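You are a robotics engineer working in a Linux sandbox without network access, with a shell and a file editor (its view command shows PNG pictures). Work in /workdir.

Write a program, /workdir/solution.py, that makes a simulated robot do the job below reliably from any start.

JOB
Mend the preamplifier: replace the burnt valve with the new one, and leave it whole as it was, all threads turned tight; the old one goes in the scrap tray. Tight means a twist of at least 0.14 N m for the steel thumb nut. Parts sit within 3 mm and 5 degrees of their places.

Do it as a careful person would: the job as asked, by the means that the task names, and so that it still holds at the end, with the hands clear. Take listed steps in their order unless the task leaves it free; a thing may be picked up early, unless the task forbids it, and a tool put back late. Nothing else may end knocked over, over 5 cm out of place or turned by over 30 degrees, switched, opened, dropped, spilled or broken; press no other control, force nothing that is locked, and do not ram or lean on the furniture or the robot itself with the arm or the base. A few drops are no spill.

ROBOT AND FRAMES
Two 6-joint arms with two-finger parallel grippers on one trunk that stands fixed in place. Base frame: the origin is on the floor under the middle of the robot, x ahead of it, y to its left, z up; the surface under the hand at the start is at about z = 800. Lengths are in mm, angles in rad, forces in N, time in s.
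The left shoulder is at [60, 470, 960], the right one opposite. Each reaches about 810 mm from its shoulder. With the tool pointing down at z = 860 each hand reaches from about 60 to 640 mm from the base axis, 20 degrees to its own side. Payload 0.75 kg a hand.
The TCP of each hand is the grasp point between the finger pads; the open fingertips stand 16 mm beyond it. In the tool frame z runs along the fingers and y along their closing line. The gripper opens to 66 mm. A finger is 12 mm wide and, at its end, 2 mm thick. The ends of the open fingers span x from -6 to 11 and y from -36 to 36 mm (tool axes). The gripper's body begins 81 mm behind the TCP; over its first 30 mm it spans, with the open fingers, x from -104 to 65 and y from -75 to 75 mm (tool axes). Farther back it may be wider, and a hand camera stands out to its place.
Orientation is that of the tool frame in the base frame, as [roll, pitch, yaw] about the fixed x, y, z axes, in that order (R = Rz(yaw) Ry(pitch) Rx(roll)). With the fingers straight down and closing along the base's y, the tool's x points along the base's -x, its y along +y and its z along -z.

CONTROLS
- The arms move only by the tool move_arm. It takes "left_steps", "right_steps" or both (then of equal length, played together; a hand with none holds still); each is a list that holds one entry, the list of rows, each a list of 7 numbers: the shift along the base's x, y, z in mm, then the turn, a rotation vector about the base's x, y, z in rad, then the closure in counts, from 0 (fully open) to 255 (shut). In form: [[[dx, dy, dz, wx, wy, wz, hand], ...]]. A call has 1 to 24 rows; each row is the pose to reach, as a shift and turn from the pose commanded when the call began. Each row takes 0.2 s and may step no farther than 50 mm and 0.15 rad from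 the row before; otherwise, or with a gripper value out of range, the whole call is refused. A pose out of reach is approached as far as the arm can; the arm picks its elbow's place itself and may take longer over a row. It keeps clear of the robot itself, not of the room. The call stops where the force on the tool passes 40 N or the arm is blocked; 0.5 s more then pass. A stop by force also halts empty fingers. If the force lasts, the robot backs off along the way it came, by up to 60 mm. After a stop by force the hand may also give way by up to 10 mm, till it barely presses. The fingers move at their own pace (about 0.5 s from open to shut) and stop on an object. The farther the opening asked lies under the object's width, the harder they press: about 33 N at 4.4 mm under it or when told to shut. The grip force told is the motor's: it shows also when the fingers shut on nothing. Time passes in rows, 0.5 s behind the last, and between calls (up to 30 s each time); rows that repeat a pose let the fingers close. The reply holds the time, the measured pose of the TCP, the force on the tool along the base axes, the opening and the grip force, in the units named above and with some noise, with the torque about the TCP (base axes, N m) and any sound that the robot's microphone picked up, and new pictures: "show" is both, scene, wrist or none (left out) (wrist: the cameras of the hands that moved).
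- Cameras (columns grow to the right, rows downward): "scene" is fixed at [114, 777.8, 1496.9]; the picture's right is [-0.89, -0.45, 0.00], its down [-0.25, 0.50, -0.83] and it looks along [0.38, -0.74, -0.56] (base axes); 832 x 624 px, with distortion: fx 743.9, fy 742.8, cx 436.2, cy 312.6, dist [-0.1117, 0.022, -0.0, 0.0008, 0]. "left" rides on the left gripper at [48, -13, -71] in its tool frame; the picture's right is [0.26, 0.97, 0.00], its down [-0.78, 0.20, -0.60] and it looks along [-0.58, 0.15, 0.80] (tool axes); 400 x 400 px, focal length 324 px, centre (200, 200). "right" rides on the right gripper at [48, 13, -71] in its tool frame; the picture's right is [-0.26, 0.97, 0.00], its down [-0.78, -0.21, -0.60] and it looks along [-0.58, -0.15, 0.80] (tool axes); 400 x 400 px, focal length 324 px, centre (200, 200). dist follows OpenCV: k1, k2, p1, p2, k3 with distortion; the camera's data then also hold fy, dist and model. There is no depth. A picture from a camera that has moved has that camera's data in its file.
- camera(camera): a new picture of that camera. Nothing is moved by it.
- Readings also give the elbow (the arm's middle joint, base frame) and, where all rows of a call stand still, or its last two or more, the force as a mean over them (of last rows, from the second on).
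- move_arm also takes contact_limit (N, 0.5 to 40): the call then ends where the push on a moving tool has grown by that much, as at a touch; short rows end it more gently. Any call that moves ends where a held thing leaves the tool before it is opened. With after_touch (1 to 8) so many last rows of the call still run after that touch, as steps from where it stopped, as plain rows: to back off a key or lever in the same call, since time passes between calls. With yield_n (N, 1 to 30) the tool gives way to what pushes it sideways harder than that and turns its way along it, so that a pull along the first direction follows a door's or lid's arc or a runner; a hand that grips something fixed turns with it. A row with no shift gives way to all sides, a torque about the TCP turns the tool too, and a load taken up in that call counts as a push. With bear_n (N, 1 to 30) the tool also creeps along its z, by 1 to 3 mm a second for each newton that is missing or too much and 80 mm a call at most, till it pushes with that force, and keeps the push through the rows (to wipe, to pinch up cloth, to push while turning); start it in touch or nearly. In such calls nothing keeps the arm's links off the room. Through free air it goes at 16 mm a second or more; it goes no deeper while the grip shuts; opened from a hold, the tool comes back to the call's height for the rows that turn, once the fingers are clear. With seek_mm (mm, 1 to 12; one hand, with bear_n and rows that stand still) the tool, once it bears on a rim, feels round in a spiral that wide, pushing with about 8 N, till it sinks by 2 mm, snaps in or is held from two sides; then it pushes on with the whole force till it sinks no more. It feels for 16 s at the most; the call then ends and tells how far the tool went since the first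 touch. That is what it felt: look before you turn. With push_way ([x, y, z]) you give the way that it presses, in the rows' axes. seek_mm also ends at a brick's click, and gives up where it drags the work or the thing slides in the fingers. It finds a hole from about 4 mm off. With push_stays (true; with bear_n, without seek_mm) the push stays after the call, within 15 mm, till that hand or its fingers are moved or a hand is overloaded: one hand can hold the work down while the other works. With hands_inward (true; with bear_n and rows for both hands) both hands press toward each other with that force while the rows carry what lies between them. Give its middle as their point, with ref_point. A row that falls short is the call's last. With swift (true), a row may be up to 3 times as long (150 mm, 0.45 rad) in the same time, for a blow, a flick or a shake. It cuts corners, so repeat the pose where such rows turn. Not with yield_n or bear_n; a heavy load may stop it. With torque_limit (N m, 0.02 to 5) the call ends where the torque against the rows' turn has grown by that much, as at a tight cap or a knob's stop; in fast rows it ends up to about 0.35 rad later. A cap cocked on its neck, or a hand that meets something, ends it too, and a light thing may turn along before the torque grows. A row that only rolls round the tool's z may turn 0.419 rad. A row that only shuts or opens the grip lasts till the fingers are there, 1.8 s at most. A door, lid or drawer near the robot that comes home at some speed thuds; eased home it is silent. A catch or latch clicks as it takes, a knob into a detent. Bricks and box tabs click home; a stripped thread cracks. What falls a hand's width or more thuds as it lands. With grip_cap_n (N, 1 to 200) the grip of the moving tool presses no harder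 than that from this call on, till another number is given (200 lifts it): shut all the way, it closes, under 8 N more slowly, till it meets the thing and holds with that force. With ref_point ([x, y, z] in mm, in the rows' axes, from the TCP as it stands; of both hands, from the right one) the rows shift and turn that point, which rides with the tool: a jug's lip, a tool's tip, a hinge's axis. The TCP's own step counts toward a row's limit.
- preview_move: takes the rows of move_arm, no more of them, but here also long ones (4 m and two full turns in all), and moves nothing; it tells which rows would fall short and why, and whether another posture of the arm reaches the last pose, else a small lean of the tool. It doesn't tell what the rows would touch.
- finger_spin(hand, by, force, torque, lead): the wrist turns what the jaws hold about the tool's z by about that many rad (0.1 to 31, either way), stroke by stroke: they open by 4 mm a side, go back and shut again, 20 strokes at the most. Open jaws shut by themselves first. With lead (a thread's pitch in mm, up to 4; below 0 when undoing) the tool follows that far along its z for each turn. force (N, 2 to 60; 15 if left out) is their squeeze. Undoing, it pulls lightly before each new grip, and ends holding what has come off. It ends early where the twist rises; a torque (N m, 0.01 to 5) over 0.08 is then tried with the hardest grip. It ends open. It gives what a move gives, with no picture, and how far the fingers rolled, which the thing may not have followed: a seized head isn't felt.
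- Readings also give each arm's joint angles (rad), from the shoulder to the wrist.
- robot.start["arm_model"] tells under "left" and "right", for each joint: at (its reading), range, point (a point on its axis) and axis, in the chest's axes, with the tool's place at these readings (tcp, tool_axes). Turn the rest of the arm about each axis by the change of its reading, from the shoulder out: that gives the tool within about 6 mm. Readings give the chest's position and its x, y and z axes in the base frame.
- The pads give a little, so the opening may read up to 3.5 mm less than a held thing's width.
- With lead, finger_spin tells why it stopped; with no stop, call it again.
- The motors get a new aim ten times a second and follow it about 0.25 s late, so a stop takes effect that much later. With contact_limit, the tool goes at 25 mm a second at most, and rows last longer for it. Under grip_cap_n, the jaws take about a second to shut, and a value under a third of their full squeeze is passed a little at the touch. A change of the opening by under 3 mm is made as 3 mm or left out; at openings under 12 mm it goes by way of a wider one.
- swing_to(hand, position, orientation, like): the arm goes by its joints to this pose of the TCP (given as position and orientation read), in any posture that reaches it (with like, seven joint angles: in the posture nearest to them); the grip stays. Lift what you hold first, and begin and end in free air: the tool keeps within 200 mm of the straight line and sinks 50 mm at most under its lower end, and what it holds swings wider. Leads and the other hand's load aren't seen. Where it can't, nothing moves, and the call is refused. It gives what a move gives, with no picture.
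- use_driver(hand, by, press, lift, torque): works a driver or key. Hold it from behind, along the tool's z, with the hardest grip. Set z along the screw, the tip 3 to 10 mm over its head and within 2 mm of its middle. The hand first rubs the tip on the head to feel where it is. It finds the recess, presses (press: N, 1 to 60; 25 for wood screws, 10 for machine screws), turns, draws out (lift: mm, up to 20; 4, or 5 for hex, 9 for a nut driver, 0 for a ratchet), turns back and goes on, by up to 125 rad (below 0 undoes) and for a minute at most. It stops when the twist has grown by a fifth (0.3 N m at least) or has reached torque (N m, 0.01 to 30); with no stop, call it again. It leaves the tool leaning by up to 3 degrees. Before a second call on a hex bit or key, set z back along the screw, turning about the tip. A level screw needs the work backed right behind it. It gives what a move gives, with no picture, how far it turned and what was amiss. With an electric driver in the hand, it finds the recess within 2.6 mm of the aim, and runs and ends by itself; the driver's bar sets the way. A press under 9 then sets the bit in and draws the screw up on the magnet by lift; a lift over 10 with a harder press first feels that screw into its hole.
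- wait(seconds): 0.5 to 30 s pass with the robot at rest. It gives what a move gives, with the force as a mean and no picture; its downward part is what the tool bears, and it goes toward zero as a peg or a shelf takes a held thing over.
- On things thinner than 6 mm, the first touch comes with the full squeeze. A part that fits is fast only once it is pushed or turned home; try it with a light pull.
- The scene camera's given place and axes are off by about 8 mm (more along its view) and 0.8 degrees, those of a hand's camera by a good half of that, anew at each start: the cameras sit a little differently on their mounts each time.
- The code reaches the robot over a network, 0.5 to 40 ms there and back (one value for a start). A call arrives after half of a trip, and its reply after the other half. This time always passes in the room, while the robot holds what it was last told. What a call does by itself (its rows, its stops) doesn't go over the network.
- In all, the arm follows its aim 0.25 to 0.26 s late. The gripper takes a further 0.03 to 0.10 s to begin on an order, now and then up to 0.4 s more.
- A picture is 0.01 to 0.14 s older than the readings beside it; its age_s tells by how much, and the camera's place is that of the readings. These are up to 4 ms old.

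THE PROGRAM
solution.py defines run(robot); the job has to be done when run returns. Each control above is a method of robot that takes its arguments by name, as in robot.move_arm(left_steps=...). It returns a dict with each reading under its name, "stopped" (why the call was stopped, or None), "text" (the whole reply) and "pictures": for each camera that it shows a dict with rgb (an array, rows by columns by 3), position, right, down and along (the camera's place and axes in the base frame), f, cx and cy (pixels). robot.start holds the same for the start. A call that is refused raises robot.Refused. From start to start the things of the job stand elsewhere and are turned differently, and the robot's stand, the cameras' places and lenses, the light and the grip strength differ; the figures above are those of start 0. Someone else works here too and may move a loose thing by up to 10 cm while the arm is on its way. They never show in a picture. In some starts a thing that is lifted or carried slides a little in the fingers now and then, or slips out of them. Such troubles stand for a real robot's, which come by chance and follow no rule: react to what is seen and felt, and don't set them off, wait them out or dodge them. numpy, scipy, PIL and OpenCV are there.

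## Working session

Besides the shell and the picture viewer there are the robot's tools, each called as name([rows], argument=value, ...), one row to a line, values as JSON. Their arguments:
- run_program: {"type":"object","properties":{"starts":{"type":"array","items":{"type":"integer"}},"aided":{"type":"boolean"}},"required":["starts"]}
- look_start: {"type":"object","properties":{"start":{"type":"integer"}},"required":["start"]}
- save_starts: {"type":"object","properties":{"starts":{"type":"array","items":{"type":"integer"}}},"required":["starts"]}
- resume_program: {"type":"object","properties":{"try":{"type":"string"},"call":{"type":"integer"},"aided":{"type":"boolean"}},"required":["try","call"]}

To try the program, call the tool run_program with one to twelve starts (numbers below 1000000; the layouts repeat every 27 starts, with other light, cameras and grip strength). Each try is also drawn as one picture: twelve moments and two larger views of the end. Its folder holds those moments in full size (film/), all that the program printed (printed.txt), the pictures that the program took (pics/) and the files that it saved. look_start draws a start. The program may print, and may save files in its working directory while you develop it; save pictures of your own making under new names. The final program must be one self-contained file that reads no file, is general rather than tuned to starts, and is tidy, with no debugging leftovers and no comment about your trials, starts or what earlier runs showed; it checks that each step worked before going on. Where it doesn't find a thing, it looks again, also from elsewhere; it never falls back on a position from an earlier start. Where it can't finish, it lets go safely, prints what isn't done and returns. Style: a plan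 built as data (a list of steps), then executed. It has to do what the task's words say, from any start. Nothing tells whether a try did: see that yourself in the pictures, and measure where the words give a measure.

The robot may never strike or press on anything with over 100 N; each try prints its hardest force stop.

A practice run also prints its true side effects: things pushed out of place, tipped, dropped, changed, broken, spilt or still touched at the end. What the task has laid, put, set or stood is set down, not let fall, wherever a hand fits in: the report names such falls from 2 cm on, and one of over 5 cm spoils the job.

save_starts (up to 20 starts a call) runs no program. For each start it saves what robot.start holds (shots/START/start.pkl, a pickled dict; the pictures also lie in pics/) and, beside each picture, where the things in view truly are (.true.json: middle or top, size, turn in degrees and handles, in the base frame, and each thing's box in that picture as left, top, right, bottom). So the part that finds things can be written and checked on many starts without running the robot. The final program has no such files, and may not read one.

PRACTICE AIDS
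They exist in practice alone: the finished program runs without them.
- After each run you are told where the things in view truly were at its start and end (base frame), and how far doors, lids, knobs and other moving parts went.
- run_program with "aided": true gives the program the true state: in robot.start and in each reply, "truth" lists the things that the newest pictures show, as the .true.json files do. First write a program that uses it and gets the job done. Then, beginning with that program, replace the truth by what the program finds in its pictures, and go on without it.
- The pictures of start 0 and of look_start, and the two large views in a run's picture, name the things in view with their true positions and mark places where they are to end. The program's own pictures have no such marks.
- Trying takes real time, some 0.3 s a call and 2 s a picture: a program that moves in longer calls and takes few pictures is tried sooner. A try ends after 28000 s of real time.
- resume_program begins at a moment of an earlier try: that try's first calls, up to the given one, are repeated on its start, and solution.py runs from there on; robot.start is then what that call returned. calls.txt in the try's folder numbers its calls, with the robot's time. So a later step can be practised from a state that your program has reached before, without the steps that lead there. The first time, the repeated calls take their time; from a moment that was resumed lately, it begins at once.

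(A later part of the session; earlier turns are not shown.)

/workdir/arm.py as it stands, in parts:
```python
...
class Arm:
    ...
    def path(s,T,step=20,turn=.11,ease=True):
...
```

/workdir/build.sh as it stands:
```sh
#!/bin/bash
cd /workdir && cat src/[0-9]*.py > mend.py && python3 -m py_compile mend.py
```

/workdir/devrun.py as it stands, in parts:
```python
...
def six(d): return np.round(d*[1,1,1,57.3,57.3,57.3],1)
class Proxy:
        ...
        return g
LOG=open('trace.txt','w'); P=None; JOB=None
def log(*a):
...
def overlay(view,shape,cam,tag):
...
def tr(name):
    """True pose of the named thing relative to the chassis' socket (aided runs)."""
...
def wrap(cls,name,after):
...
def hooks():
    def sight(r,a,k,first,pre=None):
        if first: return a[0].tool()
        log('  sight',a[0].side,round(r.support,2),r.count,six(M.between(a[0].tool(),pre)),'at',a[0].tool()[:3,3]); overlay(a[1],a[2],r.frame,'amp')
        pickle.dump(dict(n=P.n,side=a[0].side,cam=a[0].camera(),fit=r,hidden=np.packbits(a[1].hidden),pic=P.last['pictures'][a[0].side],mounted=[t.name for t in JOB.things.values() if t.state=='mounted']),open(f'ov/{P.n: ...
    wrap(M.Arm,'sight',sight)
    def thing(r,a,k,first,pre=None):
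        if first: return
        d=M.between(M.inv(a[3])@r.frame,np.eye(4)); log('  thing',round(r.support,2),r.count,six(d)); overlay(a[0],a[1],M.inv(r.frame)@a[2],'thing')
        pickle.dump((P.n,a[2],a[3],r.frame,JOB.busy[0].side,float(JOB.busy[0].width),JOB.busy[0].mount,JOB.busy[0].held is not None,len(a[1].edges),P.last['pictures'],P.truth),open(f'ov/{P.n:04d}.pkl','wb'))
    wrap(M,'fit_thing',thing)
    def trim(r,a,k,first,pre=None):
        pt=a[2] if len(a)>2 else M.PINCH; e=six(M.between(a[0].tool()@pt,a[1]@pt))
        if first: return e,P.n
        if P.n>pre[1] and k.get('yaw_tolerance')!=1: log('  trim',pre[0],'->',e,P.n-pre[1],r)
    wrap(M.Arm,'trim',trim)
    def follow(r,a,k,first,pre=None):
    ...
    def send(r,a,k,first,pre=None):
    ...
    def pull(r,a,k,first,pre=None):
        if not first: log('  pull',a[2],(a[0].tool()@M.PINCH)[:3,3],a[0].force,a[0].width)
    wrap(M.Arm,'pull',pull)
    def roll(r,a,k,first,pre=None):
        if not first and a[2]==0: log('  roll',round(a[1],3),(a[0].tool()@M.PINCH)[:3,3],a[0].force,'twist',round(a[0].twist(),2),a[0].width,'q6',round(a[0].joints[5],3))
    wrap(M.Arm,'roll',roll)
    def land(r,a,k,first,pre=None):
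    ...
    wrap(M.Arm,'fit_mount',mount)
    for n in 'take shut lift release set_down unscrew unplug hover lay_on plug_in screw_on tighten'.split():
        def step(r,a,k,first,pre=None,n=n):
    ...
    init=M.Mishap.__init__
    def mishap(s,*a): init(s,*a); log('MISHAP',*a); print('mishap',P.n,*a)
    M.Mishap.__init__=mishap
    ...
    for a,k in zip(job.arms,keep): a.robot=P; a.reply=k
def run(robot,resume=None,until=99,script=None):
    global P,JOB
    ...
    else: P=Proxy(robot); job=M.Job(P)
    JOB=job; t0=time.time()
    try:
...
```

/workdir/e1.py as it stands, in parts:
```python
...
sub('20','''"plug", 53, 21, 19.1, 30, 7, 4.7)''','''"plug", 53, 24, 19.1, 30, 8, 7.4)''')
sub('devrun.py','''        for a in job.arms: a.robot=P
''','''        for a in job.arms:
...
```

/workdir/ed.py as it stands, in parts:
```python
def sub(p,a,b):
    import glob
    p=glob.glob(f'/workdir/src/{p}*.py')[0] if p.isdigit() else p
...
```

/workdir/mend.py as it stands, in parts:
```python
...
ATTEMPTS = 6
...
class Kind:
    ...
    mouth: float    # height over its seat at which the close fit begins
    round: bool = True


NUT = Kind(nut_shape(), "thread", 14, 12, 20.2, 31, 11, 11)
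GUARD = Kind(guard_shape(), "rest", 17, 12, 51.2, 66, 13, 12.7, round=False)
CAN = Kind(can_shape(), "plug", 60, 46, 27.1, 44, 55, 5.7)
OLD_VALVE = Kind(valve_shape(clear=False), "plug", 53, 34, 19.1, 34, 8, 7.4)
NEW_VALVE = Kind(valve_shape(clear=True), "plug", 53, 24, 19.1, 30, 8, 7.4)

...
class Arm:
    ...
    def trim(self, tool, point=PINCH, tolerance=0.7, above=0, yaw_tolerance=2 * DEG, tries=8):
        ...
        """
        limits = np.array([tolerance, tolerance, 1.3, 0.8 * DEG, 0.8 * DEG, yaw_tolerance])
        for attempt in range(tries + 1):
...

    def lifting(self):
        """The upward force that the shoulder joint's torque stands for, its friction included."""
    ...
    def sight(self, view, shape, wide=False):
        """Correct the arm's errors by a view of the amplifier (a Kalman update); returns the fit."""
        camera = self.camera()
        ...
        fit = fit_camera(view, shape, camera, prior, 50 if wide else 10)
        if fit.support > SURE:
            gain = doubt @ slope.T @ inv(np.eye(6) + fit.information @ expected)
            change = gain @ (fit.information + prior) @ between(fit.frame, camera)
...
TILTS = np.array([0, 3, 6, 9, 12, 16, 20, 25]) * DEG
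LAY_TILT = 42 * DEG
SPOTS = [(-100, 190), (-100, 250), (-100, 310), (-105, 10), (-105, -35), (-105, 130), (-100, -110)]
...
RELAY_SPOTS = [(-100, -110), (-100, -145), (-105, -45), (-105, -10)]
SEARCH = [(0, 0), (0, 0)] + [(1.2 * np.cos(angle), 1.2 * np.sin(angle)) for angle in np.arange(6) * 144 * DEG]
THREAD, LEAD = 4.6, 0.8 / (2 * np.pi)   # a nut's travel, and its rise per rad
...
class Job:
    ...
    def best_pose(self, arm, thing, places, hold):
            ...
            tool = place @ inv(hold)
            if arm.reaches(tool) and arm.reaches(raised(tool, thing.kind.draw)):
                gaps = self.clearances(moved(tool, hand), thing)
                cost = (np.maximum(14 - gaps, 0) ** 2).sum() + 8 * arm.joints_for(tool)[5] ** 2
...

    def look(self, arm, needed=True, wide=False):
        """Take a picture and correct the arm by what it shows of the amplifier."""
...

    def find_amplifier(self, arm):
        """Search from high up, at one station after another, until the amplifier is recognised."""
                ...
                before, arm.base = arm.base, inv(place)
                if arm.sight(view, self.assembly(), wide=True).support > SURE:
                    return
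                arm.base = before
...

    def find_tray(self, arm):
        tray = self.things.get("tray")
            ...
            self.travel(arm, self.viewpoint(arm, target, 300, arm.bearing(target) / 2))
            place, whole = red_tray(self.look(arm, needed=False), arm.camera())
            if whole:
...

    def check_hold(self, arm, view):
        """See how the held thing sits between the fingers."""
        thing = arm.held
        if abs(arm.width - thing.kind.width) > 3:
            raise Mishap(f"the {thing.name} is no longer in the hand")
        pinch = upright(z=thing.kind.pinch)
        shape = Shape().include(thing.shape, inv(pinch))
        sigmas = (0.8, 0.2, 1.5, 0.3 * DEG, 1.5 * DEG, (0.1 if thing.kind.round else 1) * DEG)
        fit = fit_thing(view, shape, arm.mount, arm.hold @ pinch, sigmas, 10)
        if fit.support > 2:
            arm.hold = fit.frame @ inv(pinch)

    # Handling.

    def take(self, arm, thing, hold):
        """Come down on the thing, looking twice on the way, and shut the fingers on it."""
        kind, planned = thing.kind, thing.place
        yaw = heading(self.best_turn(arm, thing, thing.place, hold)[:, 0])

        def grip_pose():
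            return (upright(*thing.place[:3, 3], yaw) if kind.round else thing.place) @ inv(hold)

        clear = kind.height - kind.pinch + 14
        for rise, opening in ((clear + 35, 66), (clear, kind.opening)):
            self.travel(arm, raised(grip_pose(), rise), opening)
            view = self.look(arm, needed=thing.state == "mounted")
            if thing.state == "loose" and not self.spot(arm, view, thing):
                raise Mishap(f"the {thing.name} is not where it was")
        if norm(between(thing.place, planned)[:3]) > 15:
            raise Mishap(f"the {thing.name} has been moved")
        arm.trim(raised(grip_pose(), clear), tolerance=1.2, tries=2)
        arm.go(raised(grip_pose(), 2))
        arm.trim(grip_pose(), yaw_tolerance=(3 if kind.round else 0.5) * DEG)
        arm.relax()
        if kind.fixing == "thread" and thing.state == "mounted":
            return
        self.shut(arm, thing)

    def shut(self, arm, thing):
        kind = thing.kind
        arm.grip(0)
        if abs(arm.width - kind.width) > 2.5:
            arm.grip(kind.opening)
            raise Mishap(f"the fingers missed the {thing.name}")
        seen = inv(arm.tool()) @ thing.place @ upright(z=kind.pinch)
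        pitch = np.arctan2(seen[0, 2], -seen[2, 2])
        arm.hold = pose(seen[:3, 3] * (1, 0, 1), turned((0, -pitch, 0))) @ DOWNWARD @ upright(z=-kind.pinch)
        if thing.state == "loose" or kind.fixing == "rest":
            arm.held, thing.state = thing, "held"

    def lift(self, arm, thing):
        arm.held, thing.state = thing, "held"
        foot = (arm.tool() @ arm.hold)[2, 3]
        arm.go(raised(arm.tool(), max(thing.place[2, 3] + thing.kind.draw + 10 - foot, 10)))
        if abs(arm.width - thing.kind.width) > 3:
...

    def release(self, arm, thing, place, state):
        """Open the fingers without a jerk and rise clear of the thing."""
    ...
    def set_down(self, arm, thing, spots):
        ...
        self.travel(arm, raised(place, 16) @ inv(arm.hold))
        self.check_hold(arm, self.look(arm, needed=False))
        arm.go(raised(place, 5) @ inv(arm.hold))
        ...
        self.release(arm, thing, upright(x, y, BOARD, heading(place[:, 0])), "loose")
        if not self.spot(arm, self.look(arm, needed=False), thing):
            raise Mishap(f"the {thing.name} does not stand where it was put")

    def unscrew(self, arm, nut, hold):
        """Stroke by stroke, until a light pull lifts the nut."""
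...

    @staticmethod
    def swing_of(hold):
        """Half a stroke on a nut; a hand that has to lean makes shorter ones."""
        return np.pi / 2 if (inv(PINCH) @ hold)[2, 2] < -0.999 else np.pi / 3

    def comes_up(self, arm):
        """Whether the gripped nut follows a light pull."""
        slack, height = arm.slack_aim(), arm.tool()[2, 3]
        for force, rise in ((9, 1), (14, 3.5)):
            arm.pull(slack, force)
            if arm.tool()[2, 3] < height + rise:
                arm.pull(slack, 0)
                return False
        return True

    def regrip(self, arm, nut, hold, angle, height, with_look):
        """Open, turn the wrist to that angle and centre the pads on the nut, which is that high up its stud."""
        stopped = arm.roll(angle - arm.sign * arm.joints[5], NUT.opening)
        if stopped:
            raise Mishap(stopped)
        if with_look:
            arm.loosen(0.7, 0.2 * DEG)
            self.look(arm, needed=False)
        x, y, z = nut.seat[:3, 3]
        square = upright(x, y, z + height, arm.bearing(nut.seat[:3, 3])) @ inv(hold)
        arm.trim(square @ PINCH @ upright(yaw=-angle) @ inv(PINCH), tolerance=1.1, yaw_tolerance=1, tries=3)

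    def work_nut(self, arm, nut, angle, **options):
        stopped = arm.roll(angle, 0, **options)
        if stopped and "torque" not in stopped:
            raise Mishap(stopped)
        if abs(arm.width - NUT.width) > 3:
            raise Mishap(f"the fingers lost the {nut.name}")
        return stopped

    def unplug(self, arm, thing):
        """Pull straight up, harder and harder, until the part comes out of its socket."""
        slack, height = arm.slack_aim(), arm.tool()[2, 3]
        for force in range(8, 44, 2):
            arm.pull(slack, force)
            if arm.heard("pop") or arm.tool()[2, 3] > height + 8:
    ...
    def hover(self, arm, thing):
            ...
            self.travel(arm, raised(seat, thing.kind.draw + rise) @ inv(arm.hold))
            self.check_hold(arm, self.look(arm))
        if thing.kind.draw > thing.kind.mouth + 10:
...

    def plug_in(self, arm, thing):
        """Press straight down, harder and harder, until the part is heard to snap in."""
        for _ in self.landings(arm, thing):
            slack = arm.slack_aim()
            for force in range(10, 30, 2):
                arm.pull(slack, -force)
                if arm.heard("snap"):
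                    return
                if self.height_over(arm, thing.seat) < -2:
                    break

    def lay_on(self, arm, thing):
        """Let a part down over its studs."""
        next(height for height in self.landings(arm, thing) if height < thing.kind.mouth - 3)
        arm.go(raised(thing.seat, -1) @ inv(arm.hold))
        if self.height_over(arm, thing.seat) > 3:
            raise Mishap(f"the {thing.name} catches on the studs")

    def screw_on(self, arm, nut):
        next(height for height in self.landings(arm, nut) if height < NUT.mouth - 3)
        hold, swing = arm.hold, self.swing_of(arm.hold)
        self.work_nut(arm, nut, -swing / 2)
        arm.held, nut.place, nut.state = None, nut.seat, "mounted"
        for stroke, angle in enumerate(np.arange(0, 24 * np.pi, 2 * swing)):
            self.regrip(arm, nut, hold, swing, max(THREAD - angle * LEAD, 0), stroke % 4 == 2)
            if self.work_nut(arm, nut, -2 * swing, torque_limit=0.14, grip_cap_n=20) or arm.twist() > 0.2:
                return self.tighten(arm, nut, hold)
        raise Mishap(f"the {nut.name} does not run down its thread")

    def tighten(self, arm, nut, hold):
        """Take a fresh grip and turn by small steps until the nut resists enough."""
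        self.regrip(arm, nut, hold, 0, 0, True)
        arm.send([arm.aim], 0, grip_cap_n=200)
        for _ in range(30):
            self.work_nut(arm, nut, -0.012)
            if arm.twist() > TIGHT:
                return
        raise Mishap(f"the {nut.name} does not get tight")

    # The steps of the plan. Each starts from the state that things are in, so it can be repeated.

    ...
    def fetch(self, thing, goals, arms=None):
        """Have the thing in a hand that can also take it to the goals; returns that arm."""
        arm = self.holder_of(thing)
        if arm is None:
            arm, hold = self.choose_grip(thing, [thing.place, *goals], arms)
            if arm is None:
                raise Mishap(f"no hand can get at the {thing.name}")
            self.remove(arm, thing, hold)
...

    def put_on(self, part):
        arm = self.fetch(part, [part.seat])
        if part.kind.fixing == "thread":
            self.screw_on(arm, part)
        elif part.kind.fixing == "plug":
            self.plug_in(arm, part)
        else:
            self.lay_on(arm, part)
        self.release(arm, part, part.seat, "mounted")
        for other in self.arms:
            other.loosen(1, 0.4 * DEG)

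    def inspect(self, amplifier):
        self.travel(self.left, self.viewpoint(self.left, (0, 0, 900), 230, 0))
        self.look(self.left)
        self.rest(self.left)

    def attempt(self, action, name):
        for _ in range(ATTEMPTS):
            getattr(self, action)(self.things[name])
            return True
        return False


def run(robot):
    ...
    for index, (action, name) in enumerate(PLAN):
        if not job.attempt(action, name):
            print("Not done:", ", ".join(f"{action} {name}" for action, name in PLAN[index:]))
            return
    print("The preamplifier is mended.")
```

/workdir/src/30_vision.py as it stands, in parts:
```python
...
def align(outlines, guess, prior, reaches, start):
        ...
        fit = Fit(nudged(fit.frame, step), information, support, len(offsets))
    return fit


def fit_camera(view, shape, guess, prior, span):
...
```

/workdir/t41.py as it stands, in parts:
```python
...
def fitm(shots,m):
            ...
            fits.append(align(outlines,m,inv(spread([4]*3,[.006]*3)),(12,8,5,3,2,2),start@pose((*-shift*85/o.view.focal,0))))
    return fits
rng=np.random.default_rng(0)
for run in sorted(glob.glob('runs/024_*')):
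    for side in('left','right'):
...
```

View /workdir/v/a.png

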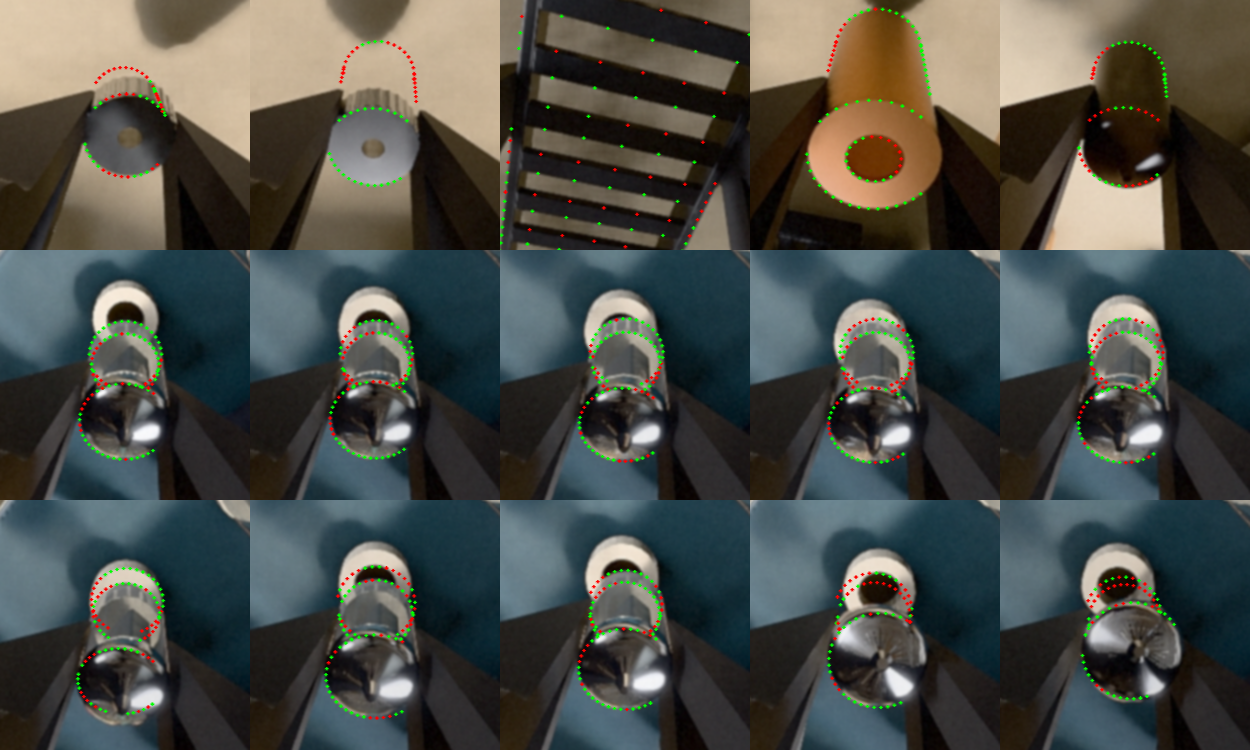

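```bash
cd /workdir; cat > e3.py <<'E'
from ed import *
block('50','TILTS =','LAY_TILT','''TILTS = np.array([0, 2, 4, 6, 8, 10, 13, 16, 20, 25]) * DEG
''')
block('50','SEARCH =','TIGHT =','''SEARCH = [(0, 0)] + [0.55 * np.sqrt(k) * np.array([np.cos(2.4 * k), np.sin(2.4 * k)]) for k in range(18)]
THREAD, LEAD = 4.8, 0.8 / (2 * np.pi)   # a nut's travel, and its rise per rad
''')
sub('50','''            if arm.reaches(tool) and arm.reaches(raised(tool, thing.kind.draw)):
''','''            if arm.reaches(raised(tool, thing.kind.draw / 2)):
''')
block('50','    def look(','    def find_amplifier','''    def look(self, arm, wide=False):
        """Take a picture and correct the arm by what it shows of the amplifier."""
        view = arm.picture()
        fingers = view.hidden.copy()
        if arm.held:
            view.hide(arm.mount, moved(arm.hold, outline_points(arm.held)), 8)
        shape = self.assembly()
        in_view = Outline(view, shape, arm.camera()).count
        if (wide or in_view > 60) and not arm.sight(view, shape, wide) and (wide or in_view > 200):
            arm.loosen(4, 1.5 * DEG)
            if not arm.sight(view, shape, wide=True):
                raise Mishap("the amplifier is not where it was")
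        view.hidden = fingers
        return view

''')
sub('50','''wide=True).support > SURE:
                    return''','''wide=True):
                    return''')
sub('50','''    def find_tray(''','''    def survey(self, arm):
        """See anew where the amplifier is; if it has moved, the loose things have stayed behind."""
        self.travel(arm, self.viewpoint(arm, (10, 40 * min(arm.sign, 0), 880), 260, arm.bearing(np.zeros(3)) / 3))
        before = arm.base
        arm.loosen(3, DEG)
        try:
            self.look(arm, wide=True)
        except Mishap:
            arm.loosen(15, 3 * DEG)
            self.find_amplifier(arm)
        shift = arm.base @ inv(before)
        for thing in self.things.values():
            if thing.state in ("loose", "lost"):
                thing.place = upright(*(shift @ thing.place)[:2, 3], thing.place[2, 3], heading((shift @ thing.place)[:, 0]))
        for other in self.arms:
            if other is not arm:
                other.base = shift @ other.base
                other.loosen(1.5, 0.5 * DEG)

    def find_tray(''')
sub('50','red_tray(self.look(arm, needed=False), arm.camera())','red_tray(self.look(arm), arm.camera())')
block('50','    def check_hold','    # Handling','''    def check_hold(self, arm, view):
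        """See that the held thing is still there, and whether it has slid between the fingers."""
        thing = arm.held
        if not arm.grips(thing):
            raise Mishap(f"the {thing.name} is no longer in the hand")
        pinch = upright(z=thing.kind.pinch)
        fast, slid = fit_slide(view, Shape().include(thing.shape, inv(pinch)), arm.mount, arm.hold @ pinch)
        if slid.support > max(0.5, fast.support + 0.15):
            arm.hold = slid.frame @ inv(pinch)

''')
block('50','    def take(','    def release','''    def take(self, arm, thing, hold):
        """Come down round the thing with open fingers, looking twice on the way."""
        kind, planned = thing.kind, thing.place
        yaw = heading(self.best_turn(arm, thing, thing.place, hold)[:, 0])

        def grip_pose():
            return (upright(*thing.place[:3, 3], yaw) if kind.round else thing.place) @ inv(hold)

        clear = kind.height - kind.pinch + 14
        for rise, opening in ((clear + 35, 66), (clear, kind.opening)):
            self.travel(arm, raised(grip_pose(), rise), opening)
            view = self.look(arm)
            if thing.state == "loose" and not self.spot(arm, view, thing):
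                thing.state = "lost"
                raise Mishap(f"the {thing.name} is not where it was")
        if norm(between(thing.place, planned)[:3]) > 15:
            raise Mishap(f"the {thing.name} has been moved")
        arm.trim(raised(grip_pose(), clear), tolerance=1.2, tries=2)
        arm.go(raised(grip_pose(), 3))
        arm.trim(grip_pose(), tolerance=0.5 if kind.fixing == "plug" else 0.7,
                 yaw_tolerance=(3 if kind.round else 0.5) * DEG)
        arm.relax()

    def shut(self, arm, thing):
        """Grip the thing, and note how it lies in the hand."""
        arm.grip(0)
        if not arm.grips(thing):
            raise Mishap(f"the fingers missed the {thing.name}")
        arm.hold = inv(arm.tool()) @ upright(*thing.place[:3, 3], heading(-arm.tool()[:, 0]))
        if thing.kind.fixing != "plug":
            arm.hold[1, 3] = 0

    def lift(self, arm, thing):
        arm.held, thing.state = thing, "held"
        now = arm.tool() @ arm.hold
        arm.go(raised(arm.tool(), max(thing.place[2, 3] + thing.kind.draw + 10 - now[2, 3], 10)))
        if not arm.grips(thing):
            raise Mishap(f"the {thing.name} did not come along")

''')
sub('50','''self.check_hold(arm, self.look(arm, needed=False))''','''self.check_hold(arm, self.look(arm))''')
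sub('50','''        if not self.spot(arm, self.look(arm, needed=False), thing):
''','''        if not self.spot(arm, self.look(arm), thing):
            thing.state = "lost"
''')
block('50','    def unscrew','    @staticmethod\n    def height_over','''    @staticmethod
    def swing_of(hold):
        """Half a stroke on a nut; a hand that has to lean makes shorter ones."""
        return np.pi / 2 if (inv(PINCH) @ hold)[2, 2] < -np.cos(5 * DEG) else np.pi / 3

    def regrip(self, arm, nut, hold, angle, with_look):
        """Open, turn the wrist to that angle and centre the pads on the nut."""
        stopped = arm.roll(angle - arm.sign * arm.joints[5], NUT.opening)
        if stopped:
            raise Mishap(stopped)
        if with_look:
            arm.loosen(0.7, 0.2 * DEG)
            self.look(arm)
        square = upright(*nut.place[:3, 3], arm.bearing(nut.place[:3, 3])) @ inv(hold)
        goal = square @ PINCH @ upright(yaw=-angle) @ inv(PINCH)
        arm.trim(goal, tolerance=1.1, yaw_tolerance=1, tries=6)
        if norm(between(goal @ PINCH, arm.tool() @ PINCH)[:3]) > 3.5:
            raise Mishap(f"the fingers do not get round the {nut.name}")

    def work_nut(self, arm, nut, angle, **options):
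        """Grip the nut and turn it; returns whether the twist stopped the turn."""
        before = arm.joints[5]
        stopped = arm.roll(angle, 0, **options)
        if stopped and "torque" not in stopped:
            raise Mishap(stopped)
        if not arm.grips(nut):
            raise Mishap(f"the fingers lost the {nut.name}")
        rise = nut.place[2, 3] - nut.seat[2, 3] + arm.sign * (arm.joints[5] - before) * LEAD
        nut.place = raised(nut.seat, np.clip(rise, 0, THREAD))
        return bool(stopped)

    def unscrew(self, arm, nut, hold):
        """Stroke by stroke, until a light pull lifts the nut off its stud."""
        swing = self.swing_of(hold)
        for stroke in range(int(12 * np.pi / swing)):
            self.regrip(arm, nut, hold, -swing, stroke % 4 == 2)
            self.work_nut(arm, nut, 2 * swing)
            if nut.place[2, 3] > nut.seat[2, 3] + THREAD - 0.1 and self.comes_up(arm):
                return
        raise Mishap(f"the {nut.name} does not come off")

    def comes_up(self, arm):
        """Whether what is gripped follows a light pull."""
        slack, height = arm.slack_aim(), arm.tool()[2, 3]
        for force in range(8, 20, 2):
            arm.pull(slack, force)
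            if arm.lifting() > 9.5:
                break
            if arm.tool()[2, 3] > height + 7:
                return True
        arm.pull(slack, 0)
        return False

    def unplug(self, arm, thing):
        """Pull straight up, harder and harder, until the part comes out of its socket."""
        slack, height = arm.slack_aim(), arm.tool()[2, 3]
        for force in range(8, 44, 2):
            arm.pull(slack, force)
            if arm.heard("pop") or arm.tool()[2, 3] > height + 8 and arm.lifting() < 9:
                return
        arm.pull(slack, 0)
        raise Mishap(f"the {thing.name} does not come out")

    def remove(self, arm, thing, hold):
        """Take a part off the amplifier, or a loose one off the board."""
        fixing = thing.kind.fixing if thing.state == "mounted" else None
        self.take(arm, thing, hold)
        if fixing == "thread":
            self.unscrew(arm, thing, hold)
            arm.hold = holding(NUT)
        else:
            self.shut(arm, thing)
        if fixing == "plug":
            self.unplug(arm, thing)
        for other in self.arms if fixing else ():
            other.loosen(1, 0.4 * DEG)
        self.lift(arm, thing)

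    def hover(self, arm, thing):
        """Bring the held part just over the mouth of its seat; returns the seat, turned to suit the hand."""
        kind, seat = thing.kind, self.best_turn(arm, thing, thing.seat, arm.hold)
        if seat is None:
            raise Mishap(f"the {thing.name} sits badly in the hand")
        for rise in (45, 16):
            self.travel(arm, raised(seat, kind.draw + rise) @ inv(arm.hold))
            self.check_hold(arm, self.look(arm))
        if kind.draw > kind.mouth + 10:
            arm.trim(raised(seat, kind.draw + 8) @ inv(arm.hold), arm.hold)
        arm.go(raised(seat, kind.mouth + 7) @ inv(arm.hold))
        return seat

    def enter(self, arm, thing):
        """Touch down on the seat, further and further from its middle, until the part sinks in."""
        kind, seat = thing.kind, self.hover(arm, thing)
        for x, y in SEARCH:
            mouth = pose((x, y, kind.mouth)) @ seat
            arm.trim(mouth @ inv(arm.hold), arm.hold, 0.55, 4, (3 if kind.round else 0.3) * DEG, 6)
            arm.land(self.height_over(arm, mouth) + 2)
            arm.pull(arm.slack_aim(), -9)
            if self.height_over(arm, mouth) < -kind.sink:
                return
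            arm.go(raised(mouth, 6) @ inv(arm.hold))
        raise Mishap(f"the {thing.name} does not go onto its seat")

''')
block('50','    def plug_in','    # The steps of the plan','''    def plug_in(self, arm, thing):
        """Press straight down, harder and harder, until the part is heard to snap in."""
        slack = arm.slack_aim()
        for force in range(10, 40, 2):
            if arm.heard("snap"):
                return
            arm.pull(slack, -force)
        raise Mishap(f"the {thing.name} does not snap in")

    def settle(self, arm, thing, height):
        """Let a part down on its studs, to that height over its seat."""
        for _ in range(4):
            if self.height_over(arm, thing.seat) > height + 1:
                arm.pull(arm.slack_aim(), -9)
        if self.height_over(arm, thing.seat) > height + 2.5:
            raise Mishap(f"the {thing.name} catches on the way down")

    def screw_down(self, arm, nut, hold):
        """Run the nut down with a grip too light to strip the thread, until the twist rises."""
        swing = self.swing_of(hold)
        for stroke in range(int(12 * np.pi / swing)):
            self.regrip(arm, nut, hold, swing, stroke % 4 == 2)
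            if self.work_nut(arm, nut, -2 * swing, torque_limit=0.14, grip_cap_n=20) or arm.twist() > 0.2:
                return
        raise Mishap(f"the {nut.name} does not run down its thread")

    def tighten(self, arm, nut, hold):
        """Take a fresh grip and turn by small steps until the nut resists enough."""
        self.regrip(arm, nut, hold, 0, True)
        arm.send([arm.aim], 0, grip_cap_n=200)
        for _ in range(30):
            self.work_nut(arm, nut, -0.012)
            if arm.twist() > TIGHT:
                return
        raise Mishap(f"the {nut.name} does not get tight")

''')
block('50','    def put_on','    def inspect','''    def put_on(self, part):
        fixing = part.kind.fixing
        if part.state != "mounted":
            arm = self.fetch(part, [part.seat])
            self.enter(arm, part)
            if fixing == "plug":
                self.plug_in(arm, part)
            else:
                self.settle(arm, part, THREAD if fixing == "thread" else 0)
            hold, arm.held, part.state = arm.hold, None, "mounted"
            part.place = raised(part.seat, THREAD if fixing == "thread" else 0)
            if fixing == "thread":
                self.work_nut(arm, part, -self.swing_of(hold))
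        else:
            arm, hold = self.choose_grip(part, [part.place])
            self.take(arm, part, hold)
        if fixing == "thread":
            self.screw_down(arm, part, hold)
            self.tighten(arm, part, hold)
        self.release(arm, part, part.seat, "mounted")
        for other in self.arms:
            other.loosen(1, 0.4 * DEG)

''')
block('50','    def attempt','def run(','''    # When something goes wrong.

    def back_off(self, arm):
        """Let go of anything that is not being carried, and rise clear of the work."""
        arm.relax()
        if arm.held and not arm.grips(arm.held):
            arm.held.state, arm.held = "lost", None
        if not arm.held:
            arm.send([arm.aim], min(max(arm.opening, arm.width + 12), 66), grip_cap_n=200)
        arm.go(raised(arm.tool(), np.clip(1030 - arm.tool()[2, 3], 0, 80)))

    def attempt(self, action, name):
        """Carry out one step of the plan, beginning it anew after a mishap."""
        for count in range(ATTEMPTS):
            try:
                if count and "tray" in self.things:
                    self.back_off(self.busy[0])
                    self.survey(self.busy[0])
                getattr(self, action)(self.things[name])
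                return True
            except Mishap as mishap:
                print(f"{action} {name}: {mishap}")
        return False

    def give_up(self):
        """Set down whatever is carried and get the hands clear."""
        for arm in self.busy:
            try:
                self.back_off(arm)
                if arm.held:
                    self.set_down(arm, arm.held, GUARD_SPOTS if arm.held.kind is GUARD else SPOTS + RELAY_SPOTS)
                self.rest(arm)
            except Mishap as mishap:
                print(f"Could not tidy up: {mishap}")


''')
sub('50','''        if not job.attempt(action, name):
''','''        if not job.attempt(action, name):
            job.give_up()
''')
sub('50','''        arm = self.holder_of(thing)
        if arm is None:
''','''        arm = self.holder_of(thing)
        if thing.state == "lost":
            raise Mishap(f"the {thing.name} is nowhere to be seen")
        if arm is None:
''')
sub('40','''    def lifting(self):''','''    def grips(self, thing):
        return abs(self.width - thing.kind.width) < 2.5

    def lifting(self):''')
sub('40','''(a Kalman update); returns the fit."""''','''(a Kalman update), if the view fits."""''')
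sub('40','''        if fit.support > SURE:
''','''        fits = fit.support > (SURE if wide else SURE - 0.1)
        if fits:
''')
sub('40','''        return fit

''','''        return fits

''')
sub('40','''[tolerance, tolerance, 1.3, 0.8''','''[tolerance, tolerance, max(1.3, 1.6 * tolerance), 0.8''')
sub('20','''    round: bool = True''','''    sink: float     # how far it sinks into that under a light push, at the least
    round: bool = True''')
sub('20','31, 11, 11)','31, 11, 11, 3)'); sub('20','13, 12.7, round','13, 12.7, 3, round'); sub('20','55, 5.7)','55, 5.7, 1)')
sub('20','34, 8, 7.4)','34, 8, 7.4, 1.2)'); sub('20','30, 8, 7.4)','30, 8, 7.4, 1.2)')
# dev harness
s=open('devrun.py').read()
s=s.replace("""        if first: return a[0].tool()
        log('  sight'""","""        if first: return a[0].tool()
        r=LAST[0]; log('  sight'""")
s=s.replace("    wrap(M.Arm,'sight',sight)\n","""    wrap(M.Arm,'sight',sight)
    def camera(r,a,k,first,pre=None):
        if not first: LAST[:]=[r]
    wrap(M,'fit_camera',camera)
    def slide(r,a,k,first,pre=None):
        if first: return
        arm=JOB.busy[0]; foot=M.upright(z=-arm.held.kind.pinch)
        log('  slide',*[f'{f.support:.2f} {f.count} {six(M.between(M.inv(a[3])@f.frame@foot,foot))}' for f in r],tr(arm.held.name)[:2],'est',(M.inv(arm.base)@arm.tool()@arm.hold)[:3,3]); overlay(a[0],a[1],M.inv(r[1].frame)@a[2],'slide')
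        pickle.dump(dict(n=P.n,mount=a[2],guess=a[3],name=arm.held.name,width=float(arm.width),pic=P.last['pictures'][arm.side],hidden=np.packbits(a[0].hidden),truth=P.truth,tool=arm.tool()),open(f'ov/{P.n:04d}.slide','wb'))
    wrap(M,'fit_slide',slide)
""")
s=s.replace("P=None; JOB=None","P=None; JOB=None; LAST=[]")
s=s.replace("hover lay_on plug_in screw_on tighten","hover enter settle plug_in screw_down tighten")
s=s.replace("[:3,3],a[0].force,a[0].width)\n    wrap(M.Arm,'pull'","[:3,3],a[0].force,a[0].width,'lifting',round(a[0].lifting(),1))\n    wrap(M.Arm,'pull'")
s=s.replace("if not first and a[2]==0: log('  roll',round(a[1],3),","if not first and a[2]==0: log('  roll',round(a[1],3),'STOP' if r else '',")
s=s.replace("log('MISHAP',*a); print('mishap',P.n,*a)","log('MISHAP',*a)")
s=s.replace("    JOB=job; t0","    JOB=job; M.ATTEMPTS=attempts; t0").replace("script=None):","script=None,attempts=3):")
open('devrun.py','w').write(s)
E
python3 e3.py; ./build.sh; cat > solution.py <<'E'
import sys; sys.path.insert(0,'/workdir')
def run(robot):
    import devrun
    devrun.run(robot,attempts=2)
E
cp solution.py dev_solution.py
```

```text
(no output)
```

run_program(starts=[19,0,6,24], aided=true)

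```text
start 19: the program ran to its end; ended at 326 s after 193 calls; force stops 0; side effects: none; picture: runs/029_start19/film.png
truly, at the start (base frame, mm): valve guard middle [390.0, 165.0, 933.0], turned -90.0 degrees; tall valve middle [390.0, 215.0, 898.0], turned -90.0 degrees; tall valve middle [390.0, 115.0, 898.0], turned -90.0 degrees; new valve middle [310.0, -45.0, 846.0], turned 90.0 degrees; screening can middle [390.0, 165.0, 891.0], turned -90.0 degrees; steel thumb nut middle [390.0, 255.0, 949.0], turned -90.0 degrees; steel thumb nut middle [390.0, 75.0, 949.0], turned -90.0 degrees; burnt valve middle [390.0, 165.0, 889.0], turned -90.0 degrees; scrap tray top [440.0, -55.0, 819.0], turned 90.0 degrees; preamplifier chassis middle [414.0, 165.0, 884.0], turned -90.0 degrees; repair board middle [380.0, 195.0, 813.0], turned -90.0 degrees; scrap tray middle [440.0, -55.0, 828.0], turned 90.0 degrees; preamplifier leaflet middle [630.0, 330.0, 933.0], turned -90.0 degrees
truly, at the end (base frame, mm): valve guard middle [389.0, 166.0, 933.0], turned -90.0 degrees; tall valve middle [389.0, 216.0, 898.0], turned -90.0 degrees; tall valve middle [389.0, 116.0, 898.0], turned -90.0 degrees; new valve middle [310.0, -45.0, 846.0], turned 90.0 degrees; screening can middle [389.0, 166.0, 891.0], turned -90.0 degrees; steel thumb nut middle [292.0, 355.0, 822.0], turned 36.0 degrees; steel thumb nut middle [260.0, 237.0, 825.0], turned -118.0 degrees; burnt valve middle [389.0, 166.0, 889.0], turned -90.0 degrees; map sheet middle [350.0, -530.0, 800.0], its own corners [[455.0, -381.0, 800.0], [245.0, -381.0, 800.0], [245.0, -678.0, 800.0], [455.0, -678.0, 800.0]], 100% lying open; preamplifier chassis middle [414.0, 166.0,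 884.0], turned -90.0 degrees; repair board middle [380.0, 195.0, 813.0], turned -90.0 degrees; preamplifier leaflet middle [630.0, 330.0, 933.0], turned -90.0 degrees; box tag middle [600.0, -410.0, 800.0], turned -86.0 degrees; box tag middle [600.0, -485.0, 800.0], turned -95.0 degrees; magnifying glass middle [585.0, -615.0, 809.0], turned 177.0 degrees
take_off right nut: stopped in row 14 (left hand): the held thing left the tool; the commanded pose is now the measured one
take_off right nut: the right nut is nowhere to be seen
NOT DONE ('take_off', 'right nut')
calls 193 time 326.4 real 344

start 0: the program ran to its end; ended at 829 s after 580 calls; force stops 0; side effects: none; picture: runs/029_start0/film.png
truly, at the start (base frame, mm): valve guard middle [440.0, 115.0, 933.0], turned -90.0 degrees; tall valve middle [440.0, 165.0, 898.0], turned -90.0 degrees; tall valve middle [440.0, 65.0, 898.0], turned -90.0 degrees; new valve middle [360.0, -95.0, 846.0], turned 90.0 degrees; screening can middle [440.0, 115.0, 891.0], turned -90.0 degrees; steel thumb nut middle [440.0, 205.0, 949.0], turned -90.0 degrees; steel thumb nut middle [440.0, 25.0, 949.0], turned -90.0 degrees; burnt valve middle [440.0, 115.0, 889.0], turned -90.0 degrees; scrap tray top [450.0, -124.0, 819.0], turned 130.0 degrees; preamplifier chassis middle [464.0, 115.0, 884.0], turned -90.0 degrees; scrap tray middle [450.0, -124.0, 828.0], turned 130.0 degrees; repair board middle [430.0, 145.0, 813.0], turned -90.0 degrees
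truly, at the end (base frame, mm): valve guard middle [444.0, 113.0, 933.0], turned -89.0 degrees; tall valve middle [446.0, 63.0, 898.0], turned -89.0 degrees; screening can middle [445.0, 113.0, 891.0], turned -92.0 degrees; steel thumb nut middle [340.0, 300.0, 822.0], turned 38.0 degrees; steel thumb nut middle [343.0, 364.0, 822.0], turned 95.0 degrees; burnt valve middle [445.0, -123.0, 829.0], turned 46.0 degrees; scrap tray top [450.0, -124.0, 819.0], turned 130.0 degrees; map sheet middle [400.0, -580.0, 800.0], its own corners [[505.0, -431.0, 800.0], [295.0, -431.0, 800.0], [295.0, -728.0, 800.0], [505.0, -728.0, 800.0]], 100% lying open
take_off right nut: the fingers do not get round the right nut
put_on left nut: the left nut catches on the way down
put_on left nut: the left nut catches on the way down
NOT DONE ('put_on', 'left nut')
calls 580 time 828.9 real 875

start 6: the program ran to its end; ended at 978 s after 702 calls; force stops 0; side effects: none; picture: runs/029_start6/film.png
truly, at the start (base frame, mm): valve guard middle [390.0, 65.0, 933.0], turned -90.0 degrees; tall valve middle [390.0, 115.0, 898.0], turned -90.0 degrees; tall valve middle [390.0, 15.0, 898.0], turned -90.0 degrees; new valve middle [310.0, -145.0, 846.0], turned 90.0 degrees; screening can middle [390.0, 65.0, 891.0], turned -90.0 degrees; steel thumb nut middle [390.0, 155.0, 949.0], turned -90.0 degrees; steel thumb nut middle [390.0, -25.0, 949.0], turned -90.0 degrees; burnt valve middle [390.0, 65.0, 889.0], turned -90.0 degrees; scrap tray top [405.0, -128.0, 819.0], turned -164.0 degrees; preamplifier chassis middle [414.0, 65.0, 884.0], turned -90.0 degrees; repair board middle [380.0, 95.0, 813.0], turned -90.0 degrees; scrap tray middle [405.0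, -128.0, 828.0], turned -164.0 degrees; preamplifier leaflet middle [647.0, 217.0, 933.0], turned -93.0 degrees
truly, at the end (base frame, mm): valve guard middle [389.0, 68.0, 933.0], turned -89.0 degrees; tall valve middle [389.0, 117.0, 898.0], turned -89.0 degrees; tall valve middle [391.0, 17.0, 898.0], turned -89.0 degrees; screening can middle [390.0, 67.0, 891.0], turned -90.0 degrees; steel thumb nut middle [285.0, 252.0, 822.0], turned -21.0 degrees; steel thumb nut middle [284.0, 30.0, 822.0], turned 114.0 degrees; map sheet middle [350.0, -630.0, 800.0], its own corners [[455.0, -481.0, 800.0], [245.0, -481.0, 800.0], [245.0, -778.0, 800.0], [455.0, -778.0, 800.0]], 100% lying open; loan card middle [580.0, 500.0, 801.0], turned -180.0 degrees
take_off right nut: the fingers do not get round the right nut
put_on left nut: the left nut does not go onto its seat
put_on left nut: the left nut does not go onto its seat
NOT DONE ('put_on', 'left nut')
calls 702 time 978.5 real 1206

start 24: the program ran to its end; ended at 623 s after 402 calls; force stops 0; side effects: none; picture: runs/029_start24/film.png
truly, at the start (base frame, mm): valve guard middle [490.0, 215.0, 933.0], turned -90.0 degrees; tall valve middle [490.0, 265.0, 898.0], turned -90.0 degrees; tall valve middle [490.0, 165.0, 898.0], turned -90.0 degrees; new valve middle [410.0, 5.0, 846.0], turned 90.0 degrees; screening can middle [490.0, 215.0, 891.0], turned -90.0 degrees; steel thumb nut middle [490.0, 305.0, 949.0], turned -90.0 degrees; steel thumb nut middle [490.0, 125.0, 949.0], turned -90.0 degrees; scrap tray top [404.0, -85.0, 819.0], turned -28.0 degrees; preamplifier chassis middle [514.0, 215.0, 884.0], turned -90.0 degrees; repair board middle [480.0, 245.0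, 813.0], turned -90.0 degrees; map sheet middle [450.0, -480.0, 800.0], its own corners [[555.0, -331.0, 800.0], [345.0, -331.0, 800.0], [345.0, -628.0, 800.0], [555.0, -628.0, 800.0]], 100% lying open; scrap tray middle [404.0, -85.0, 828.0], turned -28.0 degrees
truly, at the end (base frame, mm): valve guard middle [506.0, 464.0, 823.0], turned -90.0 degrees; tall valve middle [485.0, 268.0, 898.0], turned -90.0 degrees; tall valve middle [485.0, 167.0, 898.0], turned -90.0 degrees; new valve middle [485.0, 218.0, 889.0], turned 91.0 degrees; screening can middle [485.0, 217.0, 892.0], turned -92.0 degrees; steel thumb nut middle [388.0, 404.0, 822.0], turned 38.0 degrees; steel thumb nut middle [386.0, 467.0, 822.0], turned 22.0 degrees; map sheet middle [450.0, -480.0, 800.0], its own corners [[555.0, -331.0, 800.0], [345.0, -331.0, 800.0], [345.0, -628.0, 800.0], [555.0, -628.0, 800.0]], 100% lying open; repair board middle [480.0, 245.0, 813.0], turned -90.0 degrees; preamplifier chassis middle [510.0, 217.0, 884.0], turned -90.0 degrees
take_off right nut: the fingers do not get round the right nut
put_on can: the can does not snap in
put_on can: the can is nowhere to be seen
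NOT DONE ('put_on', 'can')
calls 402 time 623.1 real 647
```

```bash
cd /workdir; tail -42 runs/029_start19/trace.txt | cut -c1-210
```

```text
  89   166   pull 8 [  0.1  88.6 962.5] [ 3.7 -2.5 -3.3] 19.5 lifting 5.6
  90   167   pull 10 [ -0.   88.8 963.6] [ 3.4 -2.7 -4.6] 19.5 lifting 6.8
  91   168   pull 12 [  0.   88.8 965. ] [ -5.9   3.3 -10.2] 19.5 lifting 6.3
  92   169   pull 14 [  3.   87.4 969.7] [ 2.8 -0.7 -5.2] 19.5 lifting 6.6
  92   169   unscrew left nut left pinch [  3.   87.4 969.7] yaw 56 tilt 2 [ 2.8 -0.7 -5.2] 19.5 
  93   170   lift left nut left pinch [  3.6  87.2 978.8] yaw 56 tilt 2 [ 1.9 -0.1 -7.4] 19.5 
  96   177   slide 0.23 46 [ 0. -0.  0. -0.  0. -0.] 0.85 46 [ 0.9  0.2 -0.1  0.   0.1  0. ] [([292.0, 355.0, 839.0], 37.0, 1), ([390.0, 76.0, 949.0], -90.0, 0)] est [288.8 354.8 834. ]
  99   180   trim [ 1.8 -1.2  3.1 -0.6 -0.3  0.2] -> [ 0.6 -0.5  0.4 -0.7  0.1 -0.4] 2 True
 103   184   release left nut left pinch [-98.6 188.9 849.8] yaw 14 tilt 1 [ 0.1 -0.8 -7.6] 31.4 
 104   184   thing 0.87 85 [-0.  -0.3  0.4 -0.   0.   0. ]
 104   184   set_down left nut left pinch [-98.6 188.5 849.8] yaw 14 tilt 1 [ 0.1 -0.8 -7.6] 31.4 [([292.0, 355.0, 822.0], 36.0, 0), ([390.0, 76.0, 949.0], -90.0, 0)]
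 104   184 STEP 2 take_off right nut
 107   190   sight left 0.7 297 [-1.  -0.3  0.9 -0.1 -0.1 -0.3] at [  -1.   -91.6 1014.6]
 109   192   sight left 0.78 217 [-0.   0.1 -0.4  0.   0.   0. ] at [  2.5 -90.8 976.6]
 111   194   trim [ 0.8  1.3 -2.5  0.1  0.1 -0.2] -> [ 0.5  1.2 -0.8  0.   0.1 -0.8] 2 False
 115   199   trim [ 1.6  1.4  0.7  0.3 -0.1 -0.4] -> [-0.1 -0.6  0.6 -0.   0.  -0.6] 3 True
 116   200   take right nut left pinch [ -0.3 -90.3 954.7] yaw -51 tilt 0 [-4.6  4.6 -2.4] 31.0 [([292.0, 355.0, 822.0], 36.0, 0), ([390.0, 76.0, 949.0], -90.0, 0)]
 118   204   roll 3.142  [ -0.5 -90.6 954.9] [-0.3 -0.6  0.8] twist -0.06 20.8 q6 1.557
 122   212   roll 3.142  [ -1.3 -91.9 954.7] [ 1.8 -3.5  8. ] twist -0.02 20.8 q6 1.576
 124   214   sight left 0.67 216 [-0.2 -0.4  0.1  0.   0.1  0.1] at [ -0.4 -89.1 958.9]
 127   219   roll 3.142  [ -2.1 -92.2 955.3] [  9.2 -11.3  -0.1] twist -0.05 20.8 q6 1.566
 133   229   roll 3.142  [ -3.  -92.7 955. ] [  9.  -12.4  -1. ] twist -0.03 20.8 q6 1.57
 139   239   roll 3.142  [ -2.5 -92.  956. ] [ 12.1 -15.9   2.9] twist -0.02 20.8 q6 1.574
 145   249   roll 3.142  [ -2.7 -92.4 956.5] [ 1.1 -2.4  0.7] twist -0.03 20.8 q6 1.569
 147   252   sight left 0.68 226 [ 1.1  0.   0.1  0.  -0.   0.4] at [  1.5 -90.1 966.9]
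 152   259   roll 3.142  [ -1.4 -91.5 954.7] [-3.3  4.   3.5] twist 0.01 20.8 q6 1.573
 155   266   roll 3.142  [ -1.9 -91.9 956.7] [ 1.6 -3.6 -1. ] twist -0.01 20.8 q6 1.577
 161   276   roll 3.142  [ -2.5 -92.3 956.8] [  8.1 -10.6  -0.2] twist 0.03 20.8 q6 1.569
 165   283   roll 3.142  [ -2.4 -92.1 957.8] [  7.9 -10.6  -0.2] twist 0.0 20.8 q6 1.579
 167   286   sight left 0.69 224 [ 0.2 -0.1 -0.1  0.   0.1  0.1] at [ -2.4 -90.2 967.9]
 171   292   roll 3.142  [ -2.3 -92.2 958.8] [ 10.9 -13.6   1.5] twist -0.03 20.8 q6 1.578
 179   305   roll 3.142  [ -2.6 -92.1 958.2] [  8.3 -10.1   8.7] twist 0.02 20.8 q6 1.569
 180   306   pull 8 [ -2.5 -92.8 960.9] [ 4.7 -4.3 -5.1] 20.8 lifting 7.6
 181   307   pull 10 [ -2.3 -92.9 961.9] [ 1.  -1.8 -7.3] 20.8 lifting 8.0
 182   308   pull 12 [ -0.6 -94.6 970. ] [ 0.9  0.3 -5.7] 20.8 lifting 5.7
 182   308   unscrew right nut left pinch [ -0.6 -94.6 970. ] yaw 39 tilt 2 [ 0.9  0.3 -5.7] 20.8 
 183   309   lift right nut left pinch [ -0.3 -94.3 979.9] yaw 39 tilt 3 [ 0.9 -2.  -6.9] 20.8 
 184   313    ! heard: thud
 184   313    ! stopped in row 14 (left hand): the held thing left the tool; the commanded pose is now the measured one
 184   313 MISHAP stopped in row 14 (left hand): the held thing left the tool; the commanded pose is now the measured one
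 189   318   sight left 0.77 435 [ 0.1  1.2 -0.3 -0.1 -0.  -0.3] at [ -33.1   -3.2 1054.9]
 189   318 MISHAP the right nut is nowhere to be seen
```

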